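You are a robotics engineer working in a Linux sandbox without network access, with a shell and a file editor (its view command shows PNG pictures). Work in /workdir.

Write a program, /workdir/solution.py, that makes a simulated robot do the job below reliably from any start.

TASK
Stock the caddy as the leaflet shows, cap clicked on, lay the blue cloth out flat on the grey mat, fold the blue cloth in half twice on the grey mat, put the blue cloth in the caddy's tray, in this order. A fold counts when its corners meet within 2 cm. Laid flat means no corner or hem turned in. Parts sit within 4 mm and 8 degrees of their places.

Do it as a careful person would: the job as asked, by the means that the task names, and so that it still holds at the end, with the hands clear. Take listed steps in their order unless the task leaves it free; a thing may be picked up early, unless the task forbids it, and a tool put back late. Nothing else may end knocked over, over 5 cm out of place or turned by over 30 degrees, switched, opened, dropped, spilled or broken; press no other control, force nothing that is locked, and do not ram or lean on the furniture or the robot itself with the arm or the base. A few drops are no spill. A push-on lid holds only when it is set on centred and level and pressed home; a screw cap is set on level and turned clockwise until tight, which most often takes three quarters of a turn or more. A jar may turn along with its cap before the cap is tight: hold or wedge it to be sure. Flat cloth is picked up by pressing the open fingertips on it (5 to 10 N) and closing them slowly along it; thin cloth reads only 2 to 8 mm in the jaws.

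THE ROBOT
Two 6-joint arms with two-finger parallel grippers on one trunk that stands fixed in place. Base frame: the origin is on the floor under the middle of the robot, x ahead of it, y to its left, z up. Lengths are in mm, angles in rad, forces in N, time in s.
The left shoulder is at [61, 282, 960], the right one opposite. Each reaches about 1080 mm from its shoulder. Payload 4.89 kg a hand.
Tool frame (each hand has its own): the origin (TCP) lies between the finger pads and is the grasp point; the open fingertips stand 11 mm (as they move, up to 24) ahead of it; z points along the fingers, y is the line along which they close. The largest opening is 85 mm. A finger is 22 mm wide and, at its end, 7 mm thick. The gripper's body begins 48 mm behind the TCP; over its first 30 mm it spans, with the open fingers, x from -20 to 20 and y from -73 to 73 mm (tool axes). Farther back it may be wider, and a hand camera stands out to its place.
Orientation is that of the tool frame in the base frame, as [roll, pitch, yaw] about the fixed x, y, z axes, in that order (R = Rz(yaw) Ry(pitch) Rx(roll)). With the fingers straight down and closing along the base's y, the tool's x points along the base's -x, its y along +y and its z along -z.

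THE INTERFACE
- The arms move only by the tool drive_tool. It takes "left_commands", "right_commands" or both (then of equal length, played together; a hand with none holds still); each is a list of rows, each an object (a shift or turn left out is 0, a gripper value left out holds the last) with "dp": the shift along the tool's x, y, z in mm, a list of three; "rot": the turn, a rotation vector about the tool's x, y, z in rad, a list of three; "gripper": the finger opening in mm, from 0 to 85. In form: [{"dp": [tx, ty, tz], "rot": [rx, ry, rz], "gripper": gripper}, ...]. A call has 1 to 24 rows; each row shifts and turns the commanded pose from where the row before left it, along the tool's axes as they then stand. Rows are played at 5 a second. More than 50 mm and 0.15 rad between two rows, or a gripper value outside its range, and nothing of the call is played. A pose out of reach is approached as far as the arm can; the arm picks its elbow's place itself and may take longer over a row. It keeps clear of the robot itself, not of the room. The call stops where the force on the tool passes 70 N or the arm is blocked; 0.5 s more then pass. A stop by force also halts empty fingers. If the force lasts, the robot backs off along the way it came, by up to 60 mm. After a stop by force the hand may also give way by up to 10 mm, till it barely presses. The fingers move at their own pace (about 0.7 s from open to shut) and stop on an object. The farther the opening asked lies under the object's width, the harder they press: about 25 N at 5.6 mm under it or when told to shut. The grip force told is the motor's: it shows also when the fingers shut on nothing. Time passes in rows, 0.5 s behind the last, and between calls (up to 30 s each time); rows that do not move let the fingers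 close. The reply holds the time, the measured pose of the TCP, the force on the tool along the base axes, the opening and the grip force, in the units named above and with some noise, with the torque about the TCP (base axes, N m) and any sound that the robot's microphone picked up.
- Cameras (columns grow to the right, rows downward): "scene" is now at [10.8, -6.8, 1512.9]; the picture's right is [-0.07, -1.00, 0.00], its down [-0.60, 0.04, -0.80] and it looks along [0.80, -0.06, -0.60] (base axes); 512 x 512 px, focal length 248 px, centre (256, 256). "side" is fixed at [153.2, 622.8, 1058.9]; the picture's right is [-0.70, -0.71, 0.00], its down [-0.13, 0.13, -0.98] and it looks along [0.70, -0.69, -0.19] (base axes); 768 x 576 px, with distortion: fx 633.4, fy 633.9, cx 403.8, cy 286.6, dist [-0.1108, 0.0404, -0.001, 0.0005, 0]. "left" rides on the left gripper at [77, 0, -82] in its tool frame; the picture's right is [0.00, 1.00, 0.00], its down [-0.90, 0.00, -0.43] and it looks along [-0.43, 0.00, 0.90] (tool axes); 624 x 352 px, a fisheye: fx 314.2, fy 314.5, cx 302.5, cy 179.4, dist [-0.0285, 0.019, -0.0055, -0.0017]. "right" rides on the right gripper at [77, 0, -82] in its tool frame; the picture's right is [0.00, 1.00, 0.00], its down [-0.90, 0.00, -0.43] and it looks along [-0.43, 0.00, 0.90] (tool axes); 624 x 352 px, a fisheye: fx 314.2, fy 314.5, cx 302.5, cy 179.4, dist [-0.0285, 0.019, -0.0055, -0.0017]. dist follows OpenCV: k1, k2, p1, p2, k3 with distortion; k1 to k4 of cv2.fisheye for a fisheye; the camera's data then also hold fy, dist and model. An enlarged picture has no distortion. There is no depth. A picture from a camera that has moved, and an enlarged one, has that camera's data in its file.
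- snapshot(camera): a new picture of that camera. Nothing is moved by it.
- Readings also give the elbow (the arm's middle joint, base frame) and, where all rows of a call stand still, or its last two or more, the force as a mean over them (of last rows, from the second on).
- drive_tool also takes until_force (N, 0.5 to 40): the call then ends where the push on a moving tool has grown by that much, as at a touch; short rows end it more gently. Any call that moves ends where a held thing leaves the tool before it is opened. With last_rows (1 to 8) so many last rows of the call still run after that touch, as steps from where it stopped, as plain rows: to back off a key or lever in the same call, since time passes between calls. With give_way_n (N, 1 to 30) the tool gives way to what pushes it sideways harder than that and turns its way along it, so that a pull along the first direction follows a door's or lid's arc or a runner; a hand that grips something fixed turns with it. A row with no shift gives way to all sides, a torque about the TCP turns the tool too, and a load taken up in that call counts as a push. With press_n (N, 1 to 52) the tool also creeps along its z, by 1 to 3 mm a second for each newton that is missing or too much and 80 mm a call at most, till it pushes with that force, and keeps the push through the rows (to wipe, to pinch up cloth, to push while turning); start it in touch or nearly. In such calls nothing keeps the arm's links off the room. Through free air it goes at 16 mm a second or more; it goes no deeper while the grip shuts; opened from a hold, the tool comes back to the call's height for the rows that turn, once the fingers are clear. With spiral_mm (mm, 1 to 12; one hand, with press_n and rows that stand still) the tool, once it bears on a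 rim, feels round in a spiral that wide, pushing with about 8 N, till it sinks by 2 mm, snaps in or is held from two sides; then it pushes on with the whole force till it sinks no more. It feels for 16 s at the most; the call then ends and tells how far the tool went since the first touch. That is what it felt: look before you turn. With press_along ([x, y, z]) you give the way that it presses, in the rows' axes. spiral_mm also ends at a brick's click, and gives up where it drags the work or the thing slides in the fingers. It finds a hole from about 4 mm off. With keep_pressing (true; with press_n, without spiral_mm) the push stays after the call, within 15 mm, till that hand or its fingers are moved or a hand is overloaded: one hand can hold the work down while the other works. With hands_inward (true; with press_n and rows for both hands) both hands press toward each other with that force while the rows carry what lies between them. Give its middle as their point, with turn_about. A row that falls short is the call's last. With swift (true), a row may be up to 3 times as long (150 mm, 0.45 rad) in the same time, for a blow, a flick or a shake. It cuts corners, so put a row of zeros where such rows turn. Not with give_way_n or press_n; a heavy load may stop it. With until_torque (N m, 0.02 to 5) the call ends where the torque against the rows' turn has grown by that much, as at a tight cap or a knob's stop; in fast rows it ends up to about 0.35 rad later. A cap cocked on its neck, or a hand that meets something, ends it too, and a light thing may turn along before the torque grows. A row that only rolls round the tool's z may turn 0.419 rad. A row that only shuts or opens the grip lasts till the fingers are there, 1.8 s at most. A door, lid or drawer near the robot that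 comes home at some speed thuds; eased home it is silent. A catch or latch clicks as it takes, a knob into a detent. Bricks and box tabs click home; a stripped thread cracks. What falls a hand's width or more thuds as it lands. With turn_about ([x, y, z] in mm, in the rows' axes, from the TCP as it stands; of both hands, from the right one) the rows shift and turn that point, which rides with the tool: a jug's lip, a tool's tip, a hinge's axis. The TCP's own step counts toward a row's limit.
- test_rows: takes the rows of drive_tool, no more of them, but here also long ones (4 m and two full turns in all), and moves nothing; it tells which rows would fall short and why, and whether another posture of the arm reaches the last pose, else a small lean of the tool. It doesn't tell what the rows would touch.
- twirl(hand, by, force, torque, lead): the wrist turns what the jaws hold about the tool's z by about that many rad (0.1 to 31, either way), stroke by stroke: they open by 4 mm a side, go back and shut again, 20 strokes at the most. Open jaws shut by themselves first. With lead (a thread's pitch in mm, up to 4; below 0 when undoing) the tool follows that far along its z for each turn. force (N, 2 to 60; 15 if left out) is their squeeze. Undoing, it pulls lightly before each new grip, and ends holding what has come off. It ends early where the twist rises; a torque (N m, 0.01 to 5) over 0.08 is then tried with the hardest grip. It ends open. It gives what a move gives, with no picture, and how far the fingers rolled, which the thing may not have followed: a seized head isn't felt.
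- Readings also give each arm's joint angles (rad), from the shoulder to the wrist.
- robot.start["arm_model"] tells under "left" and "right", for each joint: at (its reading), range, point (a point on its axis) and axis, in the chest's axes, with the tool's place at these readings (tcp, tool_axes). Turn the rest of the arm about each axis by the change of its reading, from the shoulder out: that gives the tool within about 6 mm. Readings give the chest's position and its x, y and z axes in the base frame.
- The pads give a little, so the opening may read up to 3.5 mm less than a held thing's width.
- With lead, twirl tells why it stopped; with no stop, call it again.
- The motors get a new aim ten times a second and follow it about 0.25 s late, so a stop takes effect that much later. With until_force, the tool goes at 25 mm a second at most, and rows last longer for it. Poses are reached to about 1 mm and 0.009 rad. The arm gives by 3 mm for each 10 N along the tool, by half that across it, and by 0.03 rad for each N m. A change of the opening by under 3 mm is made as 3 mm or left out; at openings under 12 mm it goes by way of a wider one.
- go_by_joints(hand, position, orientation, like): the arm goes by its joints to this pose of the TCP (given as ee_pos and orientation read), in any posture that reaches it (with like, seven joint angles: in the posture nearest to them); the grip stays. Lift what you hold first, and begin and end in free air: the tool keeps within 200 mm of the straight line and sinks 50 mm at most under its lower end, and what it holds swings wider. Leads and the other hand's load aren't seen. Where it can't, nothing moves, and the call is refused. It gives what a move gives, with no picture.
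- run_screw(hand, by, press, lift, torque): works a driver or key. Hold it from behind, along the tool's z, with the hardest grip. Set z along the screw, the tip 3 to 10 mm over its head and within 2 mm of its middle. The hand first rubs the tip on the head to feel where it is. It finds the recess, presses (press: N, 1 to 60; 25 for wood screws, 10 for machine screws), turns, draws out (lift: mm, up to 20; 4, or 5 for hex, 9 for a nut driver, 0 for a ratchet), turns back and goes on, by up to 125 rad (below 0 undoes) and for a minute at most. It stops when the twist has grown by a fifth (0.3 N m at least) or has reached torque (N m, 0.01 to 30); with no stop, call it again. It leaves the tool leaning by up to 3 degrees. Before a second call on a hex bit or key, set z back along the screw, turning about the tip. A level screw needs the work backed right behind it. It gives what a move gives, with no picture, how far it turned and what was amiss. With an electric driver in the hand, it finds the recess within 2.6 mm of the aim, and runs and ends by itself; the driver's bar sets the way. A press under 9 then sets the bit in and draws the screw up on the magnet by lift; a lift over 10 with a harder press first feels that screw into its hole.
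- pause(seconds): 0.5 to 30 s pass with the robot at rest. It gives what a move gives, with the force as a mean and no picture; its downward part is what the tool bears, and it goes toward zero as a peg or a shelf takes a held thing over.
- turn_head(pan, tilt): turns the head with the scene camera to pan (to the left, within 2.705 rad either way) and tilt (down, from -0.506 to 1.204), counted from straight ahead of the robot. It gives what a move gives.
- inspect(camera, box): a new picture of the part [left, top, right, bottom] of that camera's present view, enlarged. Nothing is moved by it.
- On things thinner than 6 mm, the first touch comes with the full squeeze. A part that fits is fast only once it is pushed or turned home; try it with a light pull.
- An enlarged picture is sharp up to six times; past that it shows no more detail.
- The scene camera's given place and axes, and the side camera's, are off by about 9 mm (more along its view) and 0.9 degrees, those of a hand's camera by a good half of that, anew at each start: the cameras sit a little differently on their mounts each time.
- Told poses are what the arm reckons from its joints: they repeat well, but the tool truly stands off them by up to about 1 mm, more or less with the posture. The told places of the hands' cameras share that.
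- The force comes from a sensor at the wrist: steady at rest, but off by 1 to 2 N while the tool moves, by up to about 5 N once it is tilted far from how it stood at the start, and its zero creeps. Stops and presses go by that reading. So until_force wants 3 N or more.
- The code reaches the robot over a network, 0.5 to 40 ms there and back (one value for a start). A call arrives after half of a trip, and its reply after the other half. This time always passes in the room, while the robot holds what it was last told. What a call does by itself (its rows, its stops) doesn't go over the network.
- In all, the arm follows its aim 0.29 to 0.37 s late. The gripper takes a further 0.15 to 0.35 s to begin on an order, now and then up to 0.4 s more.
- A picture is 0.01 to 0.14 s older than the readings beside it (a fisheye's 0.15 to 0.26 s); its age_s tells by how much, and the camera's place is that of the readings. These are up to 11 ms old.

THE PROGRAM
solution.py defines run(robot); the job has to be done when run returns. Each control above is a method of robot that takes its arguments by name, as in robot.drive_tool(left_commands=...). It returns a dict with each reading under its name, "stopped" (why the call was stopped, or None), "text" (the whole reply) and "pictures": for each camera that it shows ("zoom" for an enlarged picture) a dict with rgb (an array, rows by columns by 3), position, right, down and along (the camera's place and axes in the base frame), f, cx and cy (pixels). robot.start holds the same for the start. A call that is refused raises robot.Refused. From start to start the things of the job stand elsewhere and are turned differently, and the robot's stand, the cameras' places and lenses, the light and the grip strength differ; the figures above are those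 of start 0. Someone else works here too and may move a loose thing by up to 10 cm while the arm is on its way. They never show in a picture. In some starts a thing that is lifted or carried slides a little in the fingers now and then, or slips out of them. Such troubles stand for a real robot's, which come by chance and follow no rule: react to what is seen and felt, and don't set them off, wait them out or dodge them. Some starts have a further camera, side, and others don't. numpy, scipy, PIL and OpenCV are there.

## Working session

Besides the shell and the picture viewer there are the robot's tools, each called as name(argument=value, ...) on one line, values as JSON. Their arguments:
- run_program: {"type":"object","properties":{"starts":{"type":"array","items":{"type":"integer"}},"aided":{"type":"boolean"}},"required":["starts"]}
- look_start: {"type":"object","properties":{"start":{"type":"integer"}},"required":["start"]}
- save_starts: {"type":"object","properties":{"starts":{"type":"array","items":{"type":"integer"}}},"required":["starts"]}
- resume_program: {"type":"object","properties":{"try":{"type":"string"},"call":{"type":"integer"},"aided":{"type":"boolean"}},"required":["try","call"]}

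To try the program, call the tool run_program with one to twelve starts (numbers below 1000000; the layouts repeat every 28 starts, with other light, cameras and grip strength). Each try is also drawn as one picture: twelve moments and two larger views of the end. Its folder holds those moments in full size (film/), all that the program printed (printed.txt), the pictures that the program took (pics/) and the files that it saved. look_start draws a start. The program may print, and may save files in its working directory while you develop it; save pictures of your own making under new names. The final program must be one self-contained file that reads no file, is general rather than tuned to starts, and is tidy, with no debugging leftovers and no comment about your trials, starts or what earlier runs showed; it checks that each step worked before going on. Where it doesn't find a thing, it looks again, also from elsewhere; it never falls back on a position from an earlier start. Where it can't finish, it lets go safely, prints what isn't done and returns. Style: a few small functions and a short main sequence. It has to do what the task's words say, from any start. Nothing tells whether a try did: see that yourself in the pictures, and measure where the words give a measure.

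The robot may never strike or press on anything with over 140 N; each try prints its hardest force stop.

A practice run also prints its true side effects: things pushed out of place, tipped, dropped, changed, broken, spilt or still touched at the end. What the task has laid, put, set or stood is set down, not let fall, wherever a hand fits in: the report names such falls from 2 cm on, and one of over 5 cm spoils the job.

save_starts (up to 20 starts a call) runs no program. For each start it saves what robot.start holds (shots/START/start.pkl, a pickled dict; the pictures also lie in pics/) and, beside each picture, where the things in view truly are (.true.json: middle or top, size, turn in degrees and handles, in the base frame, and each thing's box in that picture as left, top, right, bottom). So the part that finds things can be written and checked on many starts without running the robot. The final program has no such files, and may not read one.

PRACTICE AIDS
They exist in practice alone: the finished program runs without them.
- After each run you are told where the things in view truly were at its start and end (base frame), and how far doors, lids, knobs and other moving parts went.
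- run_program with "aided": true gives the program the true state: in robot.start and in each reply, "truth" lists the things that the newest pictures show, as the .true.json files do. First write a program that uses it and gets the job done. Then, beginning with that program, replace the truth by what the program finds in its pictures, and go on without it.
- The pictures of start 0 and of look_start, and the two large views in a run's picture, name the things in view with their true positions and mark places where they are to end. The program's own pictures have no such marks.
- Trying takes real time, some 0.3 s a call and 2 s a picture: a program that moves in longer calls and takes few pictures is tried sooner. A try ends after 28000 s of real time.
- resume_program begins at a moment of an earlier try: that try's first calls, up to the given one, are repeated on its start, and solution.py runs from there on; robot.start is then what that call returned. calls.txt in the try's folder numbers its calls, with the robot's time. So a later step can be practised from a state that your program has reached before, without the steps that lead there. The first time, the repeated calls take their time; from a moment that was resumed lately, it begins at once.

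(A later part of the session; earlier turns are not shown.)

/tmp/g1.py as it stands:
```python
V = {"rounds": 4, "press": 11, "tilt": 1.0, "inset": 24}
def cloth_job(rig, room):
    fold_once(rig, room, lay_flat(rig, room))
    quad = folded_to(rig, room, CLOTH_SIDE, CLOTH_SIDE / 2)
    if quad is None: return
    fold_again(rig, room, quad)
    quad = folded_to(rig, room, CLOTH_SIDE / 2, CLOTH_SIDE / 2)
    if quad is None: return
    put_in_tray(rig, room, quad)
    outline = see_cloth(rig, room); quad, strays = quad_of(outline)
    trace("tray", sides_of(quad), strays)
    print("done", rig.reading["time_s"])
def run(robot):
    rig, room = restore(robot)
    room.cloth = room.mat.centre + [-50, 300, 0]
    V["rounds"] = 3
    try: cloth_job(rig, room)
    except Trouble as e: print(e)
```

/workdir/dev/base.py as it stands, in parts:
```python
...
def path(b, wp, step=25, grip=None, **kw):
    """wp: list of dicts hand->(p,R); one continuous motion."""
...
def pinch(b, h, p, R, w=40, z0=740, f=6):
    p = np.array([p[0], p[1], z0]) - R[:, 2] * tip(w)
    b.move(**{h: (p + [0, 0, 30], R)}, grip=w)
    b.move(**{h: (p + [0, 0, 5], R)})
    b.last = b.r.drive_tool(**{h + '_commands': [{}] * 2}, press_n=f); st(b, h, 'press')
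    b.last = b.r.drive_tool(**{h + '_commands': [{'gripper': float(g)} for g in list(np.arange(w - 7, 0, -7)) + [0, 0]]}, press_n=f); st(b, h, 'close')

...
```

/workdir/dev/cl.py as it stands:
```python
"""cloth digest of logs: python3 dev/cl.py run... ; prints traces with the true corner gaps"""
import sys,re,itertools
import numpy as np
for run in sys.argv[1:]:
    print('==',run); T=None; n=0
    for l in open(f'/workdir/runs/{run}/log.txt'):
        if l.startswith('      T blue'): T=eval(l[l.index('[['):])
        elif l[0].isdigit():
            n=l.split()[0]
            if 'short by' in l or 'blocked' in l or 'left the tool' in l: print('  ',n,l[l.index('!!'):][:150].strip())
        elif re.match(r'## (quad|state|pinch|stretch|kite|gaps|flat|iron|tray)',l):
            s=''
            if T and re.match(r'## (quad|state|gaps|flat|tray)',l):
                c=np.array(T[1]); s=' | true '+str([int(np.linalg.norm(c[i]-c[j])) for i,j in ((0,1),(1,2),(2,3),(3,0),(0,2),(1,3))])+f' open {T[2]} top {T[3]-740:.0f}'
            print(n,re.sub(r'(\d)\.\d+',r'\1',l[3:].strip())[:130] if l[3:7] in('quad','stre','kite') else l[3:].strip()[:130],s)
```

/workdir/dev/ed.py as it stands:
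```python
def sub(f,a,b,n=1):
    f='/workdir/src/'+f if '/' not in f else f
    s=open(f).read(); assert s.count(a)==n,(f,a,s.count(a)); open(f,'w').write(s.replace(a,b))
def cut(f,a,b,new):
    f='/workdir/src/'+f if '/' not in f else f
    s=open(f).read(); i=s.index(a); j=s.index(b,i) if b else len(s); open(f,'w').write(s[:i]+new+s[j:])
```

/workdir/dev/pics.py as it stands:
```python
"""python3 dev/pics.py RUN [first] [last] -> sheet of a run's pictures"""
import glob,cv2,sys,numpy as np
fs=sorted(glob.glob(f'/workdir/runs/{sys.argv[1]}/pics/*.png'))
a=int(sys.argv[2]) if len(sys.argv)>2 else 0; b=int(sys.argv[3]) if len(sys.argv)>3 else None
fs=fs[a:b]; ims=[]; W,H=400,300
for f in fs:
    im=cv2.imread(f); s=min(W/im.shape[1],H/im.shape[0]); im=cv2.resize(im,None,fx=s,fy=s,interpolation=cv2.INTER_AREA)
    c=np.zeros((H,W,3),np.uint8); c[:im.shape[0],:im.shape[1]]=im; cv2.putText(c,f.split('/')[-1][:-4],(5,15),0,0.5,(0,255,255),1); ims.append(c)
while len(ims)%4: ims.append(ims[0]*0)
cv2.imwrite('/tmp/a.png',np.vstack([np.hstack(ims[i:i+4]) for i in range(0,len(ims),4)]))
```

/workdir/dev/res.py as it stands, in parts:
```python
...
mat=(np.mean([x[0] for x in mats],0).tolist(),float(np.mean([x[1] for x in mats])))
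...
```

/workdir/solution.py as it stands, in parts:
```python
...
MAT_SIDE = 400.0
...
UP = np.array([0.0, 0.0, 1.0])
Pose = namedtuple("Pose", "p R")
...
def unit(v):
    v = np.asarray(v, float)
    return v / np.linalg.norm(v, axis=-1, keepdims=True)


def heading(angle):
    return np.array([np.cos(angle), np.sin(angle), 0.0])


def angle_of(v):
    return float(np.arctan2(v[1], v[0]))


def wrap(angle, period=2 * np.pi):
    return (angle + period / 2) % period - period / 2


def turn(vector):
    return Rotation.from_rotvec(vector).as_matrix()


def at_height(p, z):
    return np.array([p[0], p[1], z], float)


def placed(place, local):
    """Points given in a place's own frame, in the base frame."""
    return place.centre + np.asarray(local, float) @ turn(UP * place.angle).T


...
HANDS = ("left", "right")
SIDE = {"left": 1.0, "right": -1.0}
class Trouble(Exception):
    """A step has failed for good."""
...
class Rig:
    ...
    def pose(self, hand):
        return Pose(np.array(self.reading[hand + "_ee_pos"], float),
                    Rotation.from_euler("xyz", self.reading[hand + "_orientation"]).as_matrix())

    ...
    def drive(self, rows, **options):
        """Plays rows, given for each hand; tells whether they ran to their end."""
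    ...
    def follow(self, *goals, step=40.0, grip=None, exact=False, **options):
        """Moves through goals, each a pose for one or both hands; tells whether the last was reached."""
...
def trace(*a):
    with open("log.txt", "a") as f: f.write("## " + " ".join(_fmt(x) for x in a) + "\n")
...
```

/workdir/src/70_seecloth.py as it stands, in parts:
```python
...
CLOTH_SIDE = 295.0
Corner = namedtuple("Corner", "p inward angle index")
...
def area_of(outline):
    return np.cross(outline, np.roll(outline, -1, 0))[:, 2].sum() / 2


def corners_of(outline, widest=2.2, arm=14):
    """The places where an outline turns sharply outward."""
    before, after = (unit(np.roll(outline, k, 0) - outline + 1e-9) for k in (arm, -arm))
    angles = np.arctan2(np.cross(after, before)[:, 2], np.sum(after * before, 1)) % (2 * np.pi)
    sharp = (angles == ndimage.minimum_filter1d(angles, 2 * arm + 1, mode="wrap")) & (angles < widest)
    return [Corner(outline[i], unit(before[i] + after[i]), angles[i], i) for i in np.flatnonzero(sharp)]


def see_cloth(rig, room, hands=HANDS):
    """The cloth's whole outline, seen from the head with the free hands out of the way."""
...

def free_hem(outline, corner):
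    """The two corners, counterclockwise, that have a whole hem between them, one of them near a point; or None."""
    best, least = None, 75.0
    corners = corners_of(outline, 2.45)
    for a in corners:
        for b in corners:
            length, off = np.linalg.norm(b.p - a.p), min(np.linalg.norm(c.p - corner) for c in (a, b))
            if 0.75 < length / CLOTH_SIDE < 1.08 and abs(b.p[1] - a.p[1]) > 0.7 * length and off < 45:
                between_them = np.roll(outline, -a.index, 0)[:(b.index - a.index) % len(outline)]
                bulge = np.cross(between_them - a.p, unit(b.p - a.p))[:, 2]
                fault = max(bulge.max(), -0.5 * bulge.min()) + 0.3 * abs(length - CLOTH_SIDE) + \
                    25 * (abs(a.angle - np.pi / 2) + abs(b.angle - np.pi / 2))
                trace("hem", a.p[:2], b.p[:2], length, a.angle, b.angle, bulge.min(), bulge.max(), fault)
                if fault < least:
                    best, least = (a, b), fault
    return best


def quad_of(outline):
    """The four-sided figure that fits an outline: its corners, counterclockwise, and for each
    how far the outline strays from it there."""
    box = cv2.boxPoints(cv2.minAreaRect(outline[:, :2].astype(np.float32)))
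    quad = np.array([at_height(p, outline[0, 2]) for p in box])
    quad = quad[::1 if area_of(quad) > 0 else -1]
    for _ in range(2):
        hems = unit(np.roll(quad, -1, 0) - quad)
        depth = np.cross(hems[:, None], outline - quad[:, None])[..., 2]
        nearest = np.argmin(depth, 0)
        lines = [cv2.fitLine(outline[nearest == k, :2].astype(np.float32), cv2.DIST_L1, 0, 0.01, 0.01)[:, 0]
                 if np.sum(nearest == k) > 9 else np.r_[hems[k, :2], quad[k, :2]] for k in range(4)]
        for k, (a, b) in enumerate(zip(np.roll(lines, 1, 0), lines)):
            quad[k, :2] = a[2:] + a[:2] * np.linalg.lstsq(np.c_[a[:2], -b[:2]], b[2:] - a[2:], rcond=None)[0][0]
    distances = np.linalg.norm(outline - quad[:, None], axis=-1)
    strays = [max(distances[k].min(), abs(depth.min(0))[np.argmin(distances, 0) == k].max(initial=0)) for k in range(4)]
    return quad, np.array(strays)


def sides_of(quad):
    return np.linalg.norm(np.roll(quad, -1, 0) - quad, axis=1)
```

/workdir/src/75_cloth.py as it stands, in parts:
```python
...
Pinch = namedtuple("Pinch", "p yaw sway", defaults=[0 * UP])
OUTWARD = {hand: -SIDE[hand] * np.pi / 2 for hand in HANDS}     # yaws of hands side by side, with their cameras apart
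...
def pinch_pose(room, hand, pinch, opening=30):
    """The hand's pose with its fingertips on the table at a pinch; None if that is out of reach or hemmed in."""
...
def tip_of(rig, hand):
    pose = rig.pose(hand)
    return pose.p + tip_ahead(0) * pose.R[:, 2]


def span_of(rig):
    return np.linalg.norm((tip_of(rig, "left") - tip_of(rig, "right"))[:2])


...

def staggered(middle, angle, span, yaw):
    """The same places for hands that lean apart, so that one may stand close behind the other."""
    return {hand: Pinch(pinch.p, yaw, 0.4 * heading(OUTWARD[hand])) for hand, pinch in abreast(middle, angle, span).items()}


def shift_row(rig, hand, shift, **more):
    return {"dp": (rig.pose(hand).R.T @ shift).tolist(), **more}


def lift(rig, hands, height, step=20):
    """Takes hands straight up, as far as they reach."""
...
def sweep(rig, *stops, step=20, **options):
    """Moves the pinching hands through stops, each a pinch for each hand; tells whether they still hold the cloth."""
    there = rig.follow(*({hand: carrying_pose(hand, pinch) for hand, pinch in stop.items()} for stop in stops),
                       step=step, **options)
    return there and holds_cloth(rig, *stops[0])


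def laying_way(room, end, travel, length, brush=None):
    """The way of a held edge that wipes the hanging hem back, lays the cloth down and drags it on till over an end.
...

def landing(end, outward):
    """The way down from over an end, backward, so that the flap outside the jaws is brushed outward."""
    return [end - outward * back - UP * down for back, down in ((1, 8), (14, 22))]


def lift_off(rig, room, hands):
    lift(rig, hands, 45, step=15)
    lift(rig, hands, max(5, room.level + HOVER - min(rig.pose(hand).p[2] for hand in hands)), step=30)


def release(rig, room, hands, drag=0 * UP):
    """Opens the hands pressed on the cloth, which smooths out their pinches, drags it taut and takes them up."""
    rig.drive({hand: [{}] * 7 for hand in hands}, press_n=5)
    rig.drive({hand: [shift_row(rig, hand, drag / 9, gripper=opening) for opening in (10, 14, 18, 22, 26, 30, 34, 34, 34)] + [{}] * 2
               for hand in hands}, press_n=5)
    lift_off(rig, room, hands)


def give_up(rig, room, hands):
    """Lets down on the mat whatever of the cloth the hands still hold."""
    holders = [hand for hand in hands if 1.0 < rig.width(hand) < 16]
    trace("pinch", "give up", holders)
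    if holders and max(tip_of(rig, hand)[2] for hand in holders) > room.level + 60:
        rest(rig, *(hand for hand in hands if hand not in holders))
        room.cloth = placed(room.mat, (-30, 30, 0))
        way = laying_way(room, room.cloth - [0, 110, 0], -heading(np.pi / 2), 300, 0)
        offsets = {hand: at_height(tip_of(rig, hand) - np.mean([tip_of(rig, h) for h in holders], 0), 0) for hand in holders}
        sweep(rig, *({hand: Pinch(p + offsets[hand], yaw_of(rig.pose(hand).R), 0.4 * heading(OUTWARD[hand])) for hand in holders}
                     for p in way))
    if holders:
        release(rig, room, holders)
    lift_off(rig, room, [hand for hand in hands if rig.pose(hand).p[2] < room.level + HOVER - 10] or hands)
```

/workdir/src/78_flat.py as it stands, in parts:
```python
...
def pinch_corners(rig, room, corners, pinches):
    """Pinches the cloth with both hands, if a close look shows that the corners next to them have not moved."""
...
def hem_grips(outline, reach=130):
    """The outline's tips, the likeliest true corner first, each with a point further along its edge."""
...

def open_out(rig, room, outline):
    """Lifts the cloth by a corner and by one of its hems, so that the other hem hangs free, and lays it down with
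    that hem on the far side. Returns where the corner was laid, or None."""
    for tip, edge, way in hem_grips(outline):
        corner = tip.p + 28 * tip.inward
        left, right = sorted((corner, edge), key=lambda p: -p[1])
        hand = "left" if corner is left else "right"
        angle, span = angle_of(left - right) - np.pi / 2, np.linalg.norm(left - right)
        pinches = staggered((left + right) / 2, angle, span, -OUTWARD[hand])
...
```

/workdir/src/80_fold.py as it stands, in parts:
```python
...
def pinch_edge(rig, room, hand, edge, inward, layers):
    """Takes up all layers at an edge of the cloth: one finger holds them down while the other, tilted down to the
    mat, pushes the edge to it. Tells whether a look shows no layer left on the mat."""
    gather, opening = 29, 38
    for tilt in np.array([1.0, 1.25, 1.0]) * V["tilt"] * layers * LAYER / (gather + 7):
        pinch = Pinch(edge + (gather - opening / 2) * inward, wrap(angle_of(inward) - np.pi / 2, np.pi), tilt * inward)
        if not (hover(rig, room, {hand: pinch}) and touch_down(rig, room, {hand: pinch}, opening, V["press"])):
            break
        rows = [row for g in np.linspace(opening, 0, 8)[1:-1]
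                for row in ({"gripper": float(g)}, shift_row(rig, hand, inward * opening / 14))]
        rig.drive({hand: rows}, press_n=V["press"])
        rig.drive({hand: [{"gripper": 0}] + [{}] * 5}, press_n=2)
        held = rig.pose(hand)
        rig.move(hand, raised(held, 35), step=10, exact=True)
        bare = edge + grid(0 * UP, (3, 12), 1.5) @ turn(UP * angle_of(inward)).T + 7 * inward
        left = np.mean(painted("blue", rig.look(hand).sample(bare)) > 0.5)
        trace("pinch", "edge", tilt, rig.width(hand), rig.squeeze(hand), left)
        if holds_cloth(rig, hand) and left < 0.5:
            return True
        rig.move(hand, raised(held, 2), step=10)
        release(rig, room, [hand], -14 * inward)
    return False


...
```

```bash
cd /workdir; cat > /tmp/e.py <<'E'
import sys; sys.path.insert(0,'dev')
from ed import *
cut('75_cloth.py','def staggered(','def shift_row(','''def turned(rig, pinches, middle, swing=0.0, sway=1.0):
    """Pinches as far apart as the hands now are, round a new middle, turned by an angle and with part of their sway."""
    R, half = turn(UP * swing), at_height(tip_of(rig, "left") - tip_of(rig, "right"), 0) / 2
    return {hand: Pinch(middle + SIDE[hand] * R @ half, pinch.yaw + swing, sway * R @ pinch.sway) for hand, pinch in pinches.items()}


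''')
sub('75_cloth.py','''def release(rig, room, hands, drag=0 * UP):
    """Opens the hands pressed on the cloth, which smooths out their pinches, drags it taut and takes them up."""
    rig.drive({hand: [{}] * 7 for hand in hands}, press_n=5)
    rig.drive({hand: [shift_row(rig, hand, drag / 9, gripper=opening) for opening in (10, 14, 18, 22, 26, 30, 34, 34, 34)] + [{}] * 2
               for hand in hands}, press_n=5)
    lift_off(rig, room, hands)
''','''def release(rig, room, drags):
    """Opens hands pressed on the cloth, which smooths out their pinches, drags each by its shift and takes them up."""
    rig.drive({hand: [{}] * 7 for hand in drags}, press_n=5)
    rig.drive({hand: [shift_row(rig, hand, drag / 9, gripper=opening) for opening in (10, 14, 18, 22, 26, 30, 34, 34, 34)] + [{}] * 2
               for hand, drag in drags.items()}, press_n=5)
    lift_off(rig, room, list(drags))
''')
sub('75_cloth.py','release(rig, room, holders)','release(rig, room, dict.fromkeys(holders, 0 * UP))')
sub('80_fold.py','release(rig, room, [hand], -14 * inward)','release(rig, room, {hand: -14 * inward})')
cut('75_cloth.py','def landing(','def lift_off(','')
cut('78_flat.py','def open_out(',None,'''def hang(rig, pinches, swing, to, sway):
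    """Lifts the cloth and turns it by an angle on the way to over a point; returns the pinches there, or None."""
    if lift(rig, HANDS, 170):
        start = at_height(tip_of(rig, "left") + tip_of(rig, "right"), 2 * to[2]) / 2
        stops = [turned(rig, pinches, start + t * (to - start) + 25 * UP, t * swing, 1 + t * (sway - 1)) for t in (0.25, 0.5, 0.75, 1)]
        if sweep(rig, *stops):
            return stops[-1]
    return None


def open_out(rig, room, outline):
    """Lifts the cloth by a corner and by one of its hems, so that the other hem hangs free, and lays it down with
    that hem to one side. Returns where the corner was laid, or None."""
    for tip, edge, way in hem_grips(outline):
        corner = tip.p + 30 * tip.inward
        left, right = sorted((corner, edge), key=lambda p: -p[1])
        hand, angle = "left" if corner is left else "right", angle_of(left - right) - np.pi / 2
        yaws = {h: np.clip(OUTWARD[h] + angle, -2.6, 2.6) for h in HANDS}
        pinches = {h: Pinch(p, yaws[h], 0.4 * heading(yaws[h])) for h, p in zip(HANDS, (left, right))}
        if all(pinch_pose(room, *item) for item in pinches.items()) and \\
                all(np.linalg.norm(tip.p - p) > 45 for p in room.tried):
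            break
    else:
        room.tried = []
        return None
    room.tried.append(tip.p)
    if pinch_corners(rig, room, {hand: tip}, pinches):
        final, away = room.mat.angle - SIDE[hand] * 0.25, way * SIDE[hand] < 0
        travel = heading(final) * (1 if away else -1)
        room.cloth = placed(room.mat, (-45, 50 + 30 * SIDE[hand], 0))
        stops = laying_way(room, room.cloth + 125 * travel, travel, CLOTH_SIDE - 20, None if away else 50)
        held = hang(rig, pinches, final - angle, stops[0], 1)
        if held and sweep(rig, *(turned(rig, held, p) for p in stops)):
            room.tried, laid = [], at_height(tip_of(rig, hand), room.level)
            release(rig, room, dict.fromkeys(HANDS, 8 * travel))
            return laid - 30 * turn(UP * (final - angle)) @ tip.inward
    return give_up(rig, room, HANDS)


def stretch(rig, most):
    """Draws the hands apart till the hem is taut between them."""
    way = unit(tip_of(rig, "left") - tip_of(rig, "right")) * (most - span_of(rig)) / 2
    rig.follow({hand: Pose(rig.pose(hand).p + SIDE[hand] * way, rig.pose(hand).R) for hand in HANDS}, step=1.5, until_force=3)
    trace("stretch", span_of(rig), most)


def corner_pinches(hem):
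    """Pinches along the middle lines of a hem's corners; where one hand stands behind the other, they lean apart."""
    stagger = abs(unit(hem["left"].p - hem["right"].p)[0])
    return {hand: Pinch(corner.p + V["inset"] * corner.inward, wrap(angle_of(corner.inward), np.pi),
                        -0.35 * stagger * np.sign(SIDE[hand] * corner.inward[1]) * corner.inward) for hand, corner in hem.items()}


def spread(rig, room, hem):
    """Lifts the cloth by the corners of a hem and draws it over the table's edge onto the mat, that hem leading."""
    pinches = corner_pinches(hem)
    if pinch_corners(rig, room, hem, pinches):
        travel, swing = heading(room.mat.angle), room.mat.angle + np.pi / 2 - angle_of(hem["left"].p - hem["right"].p)
        outward = {hand: room.mat.angle + SIDE[hand] * np.pi / 4 for hand in HANDS}
        pinches = {hand: pinch._replace(yaw=pinch.yaw + wrap(outward[hand] - swing - pinch.yaw, np.pi)) for hand, pinch in pinches.items()}
        room.cloth = placed(room.mat, (-38, 25, 0))
        stops = laying_way(room, room.cloth + travel * (CLOTH_SIDE / 2 - 32), travel, CLOTH_SIDE - 35)
        held = hang(rig, pinches, swing, stops[0], 0)
        if held:
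            stretch(rig, CLOTH_SIDE - 45)
            if sweep(rig, *(turned(rig, held, p) for p in stops + [stops[-1] - 20 * UP])):
                return release(rig, room, {hand: V["drag"] * heading(angle) for hand, angle in outward.items()})
    give_up(rig, room, HANDS)


def on_mat(room, points, margin=3):
    return abs((points - room.mat.centre) @ turn(UP * room.mat.angle))[:, :2].max() < MAT_SIDE / 2 - margin


def open_hems(outline, quad, strays):
    """The hems of a cloth that lies open, the one with the neatest corners first; of equal ones, a side hem."""
    corners = []
    for p in quad:
        inward = unit(quad.mean(0) - p)
        depth = (outline - p) @ inward
        corners.append(Corner(outline[depth < depth.min() + 1].mean(0), inward, np.pi / 2, np.argmin(depth)))
    faults = np.maximum(strays, 5) + np.roll(np.maximum(strays, 5), -1) + 3 * unit(np.roll(quad, -1, 0) - quad)[:, 1]
    return [{"right": corners[k], "left": corners[(k + 1) % 4]} for k in np.argsort(faults)]


def within_reach(room, hem):
    return (unit(hem["left"].p - hem["right"].p)[1] > -0.35
            and all(pinch_pose(room, *item) for item in corner_pinches(hem).items()))


def lay_flat(rig, room):
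    """Works on the cloth till it lies open and square on the mat, with no corner turned in; returns its corners."""
    laid = None
    for _ in range(V.get("rounds", 14)):
        outline = see_cloth(rig, room)
        quad, strays = quad_of(outline)
        area, sides = area_of(outline) / CLOTH_SIDE ** 2, sides_of(quad) / CLOTH_SIDE
        trace("state", area, sides_of(quad), strays)
        squared = abs(wrap(angle_of(quad[1] - quad[0]) - room.mat.angle, np.pi / 2)) < 0.3
        if area > 0.92 and sides.min() > 0.96 and squared and on_mat(room, quad) and strays.max() < 7 and _ >= V.get("least", 0):
            return quad
        hems = open_hems(outline, quad, strays) if area > 0.8 else free_hems(outline, laid)
        hem = next((hem for hem in hems if within_reach(room, hem)), None)
        laid = spread(rig, room, hem) if hem else open_out(rig, room, outline)
    raise Trouble("the cloth doesn't lie flat")
''')
cut('70_seecloth.py','def free_hem(','def quad_of(','''def free_hems(outline, corner):
    """The whole hems that an outline shows next to a point, the likeliest first; each is a corner for either hand."""
    hems = []
    corners = corners_of(outline, 2.45) if corner is not None else []
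    for a in corners:
        for b in corners:
            length, off = np.linalg.norm(b.p - a.p), min(np.linalg.norm(c.p - corner) for c in (a, b))
            if 0.75 < length / CLOTH_SIDE < 1.08 and off < 45:
                between_them = np.roll(outline, -a.index, 0)[:(b.index - a.index) % len(outline)]
                bulge = np.cross(between_them - a.p, unit(b.p - a.p))[:, 2]
                fault = max(bulge.max(), -0.5 * bulge.min()) + 0.3 * abs(length - CLOTH_SIDE) + \\
                    25 * (abs(a.angle - np.pi / 2) + abs(b.angle - np.pi / 2))
                trace("hem", a.p[:2], b.p[:2], length, a.angle, b.angle, bulge.min(), bulge.max(), fault)
                hems.append((fault, {"right": a, "left": b}))
    return [hem for fault, hem in sorted(hems, key=lambda hem: hem[0]) if fault < 75]


''')
E
python3 /tmp/e.py; sed -i 's/^V = .*/V = {"rounds": 4, "press": 11, "tilt": 1.0, "inset": 30, "drag": 20}/' /tmp/g1.py; python3 dev/res.py 032_start5 /tmp/g1.py; python3 -m pyflakes solution.py 2>/dev/null | head
```

```text
1643 solution.py
```

resume_program(try="032_start5", call=45, aided=true)

```text
start 5: the program ran to its end; ended at 233 s after 73 calls; force stops 0; side effects: none; picture: runs/038_start5/film.png
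truly, at the start (base frame, mm): screen cleaner middle [871.0, 349.0, 786.0], turned -117.0 degrees; dust blower middle [857.0, 277.0, 796.0], turned -107.0 degrees; lens brush middle [900.0, 216.0, 787.0], turned -90.0 degrees; swab tube middle [1006.0, 361.0, 781.0], turned -85.0 degrees; sprayer cap middle [865.0, 166.0, 753.0], turned -99.0 degrees; blue cloth middle [756.0, 256.0, 757.0], its own corners [[801.0, 354.0, 741.0], [755.0, 279.0, 741.0], [644.0, 172.0, 741.0], [820.0, 243.0, 741.0]], 21% lying open; grey mat top [825.0, -50.0, 740.0], turned -90.0 degrees; caddy's tray top [775.0, -372.0, 744.0], turned -90.0 degrees; screen care caddy middle [800.0, -372.0, 753.0], turned -90.0 degrees
truly, at the end (base frame, mm): screen cleaner middle [871.0, 349.0, 786.0], turned -117.0 degrees; dust blower middle [857.0, 277.0, 796.0], turned -107.0 degrees; lens brush middle [900.0, 216.0, 787.0], turned -90.0 degrees; swab tube middle [1006.0, 361.0, 781.0], turned -85.0 degrees; sprayer cap middle [865.0, 166.0, 753.0], turned -99.0 degrees; blue cloth middle [867.0, 85.0, 749.0], its own corners [[743.0, 49.0, 741.0], [946.0, 105.0, 741.0], [1018.0, 93.0, 745.0], [760.0, 89.0, 743.0]], 36% lying open; grey mat top [825.0, -50.0, 740.0], turned -90.0 degrees; caddy's tray top [775.0, -372.0, 744.0], turned -90.0 degrees; leaflet middle [1108.0, -27.0, 873.0], turned -95.0 degrees
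the cloth doesn't lie flat
```

```bash
cd /workdir; cat runs/038_start5/log.txt | cut -c1-200 | sed -n '5,60p'; python3 dev/cl.py 038_start5;  python3 dev/pics.py 038_start5 4
```

```text
1 None inspe camera=scene box=[108, 237, 256, 333]
## state 0.227 [151.14 123.8  104.27 250.59] [22.72 31.44  9.87 16.79]
2 87.6 drive left=24 right=24 l[781.7, 191.3, 834.0] F[0.1, 0.4, 1.3] w70.4 g0.1 r[665.3, 166.9, 833.6] F[0.6, -0.4, -0.4] w70.0 g0.1
      T leaflet [[1108.0, -27.0, 873.0], 0]
3 88.4 drive left=1 right=1 l[781.7, 191.3, 833.9] F[0.5, 0.8, 1.4] w70.4 g0.0 r[665.3, 166.8, 833.9] F[0.2, 0.1, -0.2] w70.0 g0.0
4 None inspe camera=left box=[181, 0, 439, 203]
5 None inspe camera=right box=[203, 22, 429, 199]
## corner [644.87 172.46] [-0.85 -1.    0.  ]
6 89.9 drive left=4 right=4 l[782.0, 191.2, 809.8] F[-0.5, 0.5, 1.7] w30.4 g0.0 r[665.3, 166.8, 810.1] F[0.8, 0.2, -1.4] w30.0 g0.1
7 91.1 drive left=3 right=3 l[782.7, 191.0, 809.6] F[0.1, -0.1, 1.1] w30.4 g0.1 r[664.4, 166.3, 809.9] F[0.3, -0.1, -1.0] w30.0 g0.1
8 92.7 drive left=4 right=4 l[781.9, 191.2, 772.2] F[0.2, 0.4, 2.4] w30.4 g0.3 r[665.2, 165.8, 770.5] F[0.6, 0.2, -0.1] w30.0 g0.2
      T blue cloth [[757.0, 254.0, 755.0], [[800.0, 353.0, 741.0], [755.0, 279.0, 741.0], [643.0, 178.0, 741.0], [832.0, 240.0, 741.0]], 0.22, 790.0]
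9 95.1 drive left=9 right=9 press_n=7 l[781.1, 190.3, 769.1] F[1.7, 2.2, 7.9] w30.4 g1.1 r[668.0, 167.2, 766.1] F[-0.5, -0.8, 6.7] w30.0 g1.1
      T blue cloth [[757.0, 254.0, 754.0], [[800.0, 353.0, 741.0], [755.0, 279.0, 741.0], [645.0, 181.0, 741.0], [834.0, 237.0, 741.0]], 0.22, 791.0]
10 98.5 drive left=6 right=6 press_n=7 l[780.4, 191.0, 769.0] F[-0.1, 1.7, 7.4] w2.0 g41.7 r[669.2, 167.6, 766.9] F[0.0, -1.5, 7.5] w1.5 g41.7
      T blue cloth [[760.0, 248.0, 753.0], [[799.0, 352.0, 741.0], [754.0, 277.0, 741.0], [657.0, 172.0, 751.0], [843.0, 224.0, 742.0]], 0.21, 786.0]
11 100.3 drive left=6 right=6 press_n=2 l[781.1, 190.9, 770.4] F[0.1, 0.5, 2.6] w2.0 g42.0 r[668.3, 166.9, 766.9] F[0.6, 1.0, 4.1] w1.5 g41.8
      T blue cloth [[760.0, 248.0, 753.0], [[799.0, 352.0, 741.0], [754.0, 277.0, 741.0], [656.0, 172.0, 751.0], [843.0, 224.0, 741.0]], 0.21, 786.0]
## pinch {'left': (2.0, 42.0), 'right': (1.5, 41.8)}
12 102.7 drive left=9 right=9 l[781.3, 191.2, 940.1] F[-0.2, 0.4, 1.0] w2.0 g41.7 r[668.1, 167.0, 934.9] F[0.7, -0.8, -0.9] w1.5 g41.3
      T blue cloth [[751.0, 232.0, 811.0], [[807.0, 341.0, 741.0], [754.0, 276.0, 741.0], [650.0, 165.0, 914.0], [824.0, 162.0, 889.0]], 0.23, 923.0]
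13 108.2 drive left=24 right=24 l[525.5, -24.7, 1081.2] F[2.9, 1.2, 0.9] w2.0 g41.9 r[550.7, -138.4, 1080.2] F[0.9, 0.2, -0.6] w1.3 g41.3
      T blue cloth [[528.0, -65.0, 924.0], [[453.0, -11.0, 780.0], [504.0, -133.0, 799.0], [554.0, -156.0, 1059.0], [555.0, 22.0, 1036.0]], 0.13, 1065.0]
14 109.0 drive left=1 right=1 l[514.1, -37.1, 1081.2] F[2.8, 0.6, 0.7] w2.0 g41.3 r[546.3, -150.0, 1079.8] F[1.0, 0.8, -0.3] w1.3 g41.1
      T blue cloth [[520.0, -79.0, 924.0], [[444.0, -28.0, 779.0], [504.0, -148.0, 798.0], [551.0, -168.0, 1059.0], [541.0, 11.0, 1035.0]], 0.13, 1065.0]
15 114.4 drive left=24 right=24 l[820.0, 41.3, 820.6] F[2.4, 0.7, 0.7] w2.0 g42.2 r[855.0, -72.3, 823.1] F[0.1, 0.3, -0.5] w1.3 g41.3
      T blue cloth [[716.0, -21.0, 751.0], [[583.0, 19.0, 685.0], [603.0, -89.0, 739.0], [861.0, -90.0, 804.0], [824.0, 92.0, 760.0]], 0.51, 805.0]
16 115.8 drive left=4 right=4 l[882.5, 57.0, 790.7] F[1.7, 1.3, 1.2] w2.0 g41.4 r[913.3, -57.5, 794.4] F[0.5, -0.3, -0.3] w1.3 g41.2
      T blue cloth [[771.0, -11.0, 747.0], [[601.0, 29.0, 741.0], [660.0, -82.0, 743.0], [923.0, -74.0, 775.0], [873.0, 120.0, 744.0]], 0.55, 775.0]
17 117.8 drive left=7 right=7 press_n=5 l[884.2, 54.0, 780.5] F[2.7, 0.7, 1.1] w2.0 g42.3 r[914.0, -51.5, 780.1] F[0.1, -0.1, 0.1] w1.3 g41.0
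      T blue cloth [[772.0, -10.0, 745.0], [[603.0, 29.0, 741.0], [662.0, -82.0, 743.0], [922.0, -68.0, 762.0], [874.0, 120.0, 743.0]], 0.55, 765.0]
18 125.6 drive left=11 right=11 press_n=5 l[894.6, 52.7, 770.5] F[2.5, 0.6, 1.4] w33.6 g0.1 r[921.9, -42.0, 767.6] F[-0.7, -0.3, 4.7] w34.4 g0.9
      T blue cloth [[772.0, -9.0, 745.0], [[603.0, 28.0, 741.0], [665.0, -83.0, 743.0], [920.0, -66.0, 742.0], [874.0, 122.0, 742.0]], 0.55, 764.0]
19 127.2 drive left=4 right=4 l[894.5, 52.2, 815.3] F[2.2, 0.6, 0.9] w33.6 g0.1 r[917.2, -34.1, 813.0] F[0.2, 0.0, 0.2] w34.4 g0.1
      T blue cloth [[772.0, -9.0, 745.0], [[603.0, 28.0, 741.0], [665.0, -83.0, 743.0], [929.0, -66.0, 742.0], [874.0, 122.0, 742.0]], 0.56, 770.0]
20 128.4 drive left=3 right=3 l[895.0, 52.2, 891.9] F[2.8, 0.8, 0.5] w33.6 g0.0 r[916.2, -34.6, 890.4] F[0.2, 0.6, -0.8] w34.4 g0.0
21 131.8 drive left=14 l[598.7, 480.9, 1098.8] F[0.2, -0.3, 0.3] w33.6 g0.1
22 135.8 drive right=17 r[599.5, -480.3, 1099.3] F[0.2, 0.8, -0.2] w34.4 g0.0
23 None inspe camera=scene box=[185, 234, 331, 328]
## state 0.561 [167.26 278.73 174.25 288.49] [ 2.    5.83 23.06 11.88]
## hem [ 666.69 -121.25] [926.83 -65.56] 266.030 1.889 1.508 -20.607 4.674 28.516
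## hem [926.83 -65.56] [ 666.69 -121.25] 266.030 1.508 1.889 0.000 195.129 213.341
24 140.0 drive right=17 left=17 l[910.9, -28.6, 833.8] F[2.2, 1.0, 1.7] w70.8 g0.0 r[673.5, -101.9, 832.0] F[1.1, 0.4, -0.5] w70.4 g0.1
25 140.8 drive right=1 left=1 l[911.0, -28.5, 833.9] F[2.4, 0.4, 1.4] w70.8 g0.0 r[673.6, -101.9, 832.1] F[1.0, 0.0, -0.5] w70.4 g0.1
26 None inspe camera=right box=[165, 14, 408, 218]
27 None inspe camera=left box=[190, 0, 439, 194]
## corner [ 666.69 -121.25] [-0.44  1.72  0.  ]
## corner [926.83 -65.56] [0.92 0.39 0.  ]
28 142.3 drive right=4 left=4 l[912.3, -27.5, 809.6] F[2.5, 0.9, 1.6] w30.8 g0.0 r[674.6, -97.9, 809.8] F[1.0, 0.3, 0.0] w30.4 g0.0
29 143.5 drive right=3 left=3 l[912.3, -28.5, 810.5] F[2.8, 0.4, 1.5] w30.8 g0.1 r[674.5, -98.9, 809.9] F[0.8, 0.2, -0.4] w30.4 g0.1
30 144.9 drive right=4 left=4 l[912.1, -27.7, 771.4] F[2.7, 0.4, 1.8] w30.8 g0.0 r[673.8, -98.7, 771.2] F[0.4, 0.7, 0.1] w30.4 g0.0
      T blue cloth [[772.0, -9.0, 745.0], [[603.0, 28.0, 741.0], [664.0, -83.0, 743.0], [932.0, -61.0, 757.0], [874.0, 122.0, 742.0]], 0.56, 770.0]
31 147.4 drive right=9 left=9 press_n=7 l[913.4, -29.7, 769.0] F[2.5, 2.0, 6.7] w30.8 g0.3 r[675.9, -96.1, 766.4] F[-1.6, -1.1, 7.7] w30.4 g0.8
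      T blue cloth [[773.0, -9.0, 745.0], [[603.0, 28.0, 741.0], [664.0, -81.0, 743.0], [930.0, -59.0, 764.0], [873.0, 122.0, 742.0]], 0.55, 770.0]
32 155.8 drive right=6 left=6 press_n=7 l[912.4, -31.1, 769.6] F[-1.2, -0.3, 7.5] w5.2 g5.5 r[677.9, -95.7, 767.1] F[5.2, 0.0, 7.6] w2.4 g41.9
      T blue cloth [[775.0, -9.0, 746.0], [[604.0, 24.0, 741.0], [675.0, -83.0, 743.0], [928.0, -61.0, 769.0], [874.0, 123.0, 742.0]], 0.53, 771.0]
== 038_start5
1 state 0.227 [151.14 123.8  104.27 250.59] [22.72 31.44  9.87 16.79] 
11 pinch {'left': (2.0, 42.0), 'right': (1.5, 41.8)} 
23 state 0.561 [167.26 278.73 174.25 288.49] [ 2.    5.83 23.06 11.88]  | true [127, 264, 195, 286, 339, 292] open 0.56 top 30
33 pinch {'right': (2.4, 41.8), 'left': (2.4, 42.0)} 
37 stretch 241 250 
46 state 0.905 [293.15 245.18 299.57 287.99] [ 4.03  1.49 10.61  7.4 ]  | true [201, 285, 289, 292, 412, 335] open 0.86 top 24
56 pinch {'right': (2.4, 41.7), 'left': (1.5, 41.7)} 
   58 !!  |  {'left hand out of reach, approached as far as the arm can': 'row 2 (row 2: the arm would meet the other arm; short by 5.0 mm and 0.035 rad)'}
   59 !!  |  {'right hand out of reach, approached as far as the arm can': 'row 1 (row 1: the arm would meet the other arm; short by 4.0 mm and 0.105 rad)'}
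   60 !!  |  {'right hand out of reach, approached as far as the arm can': 'row 1 (row 1: the arm would meet the other arm; short by 5.0 mm and 0.122 rad)'}
   61 !!  |  {'left hand out of reach, approached as far as the arm can': 'row 22 (row 22: joint 6 at its end (1 is at the shoulder); short by 3.0 mm and 0.
   62 !!  |  {'left hand out of reach, approached as far as the arm can': 'row 1 (row 1: joint 6 at its end (1 is at the shoulder); short by 5.0 mm and 0.12
62 pinch give up ['left', 'right'] 
   63 !!  |  {'left hand out of reach, approached as far as the arm can': 'row 2 (row 2: joint 6 at its end (1 is at the shoulder); short by 19.0 mm and 0.0
```

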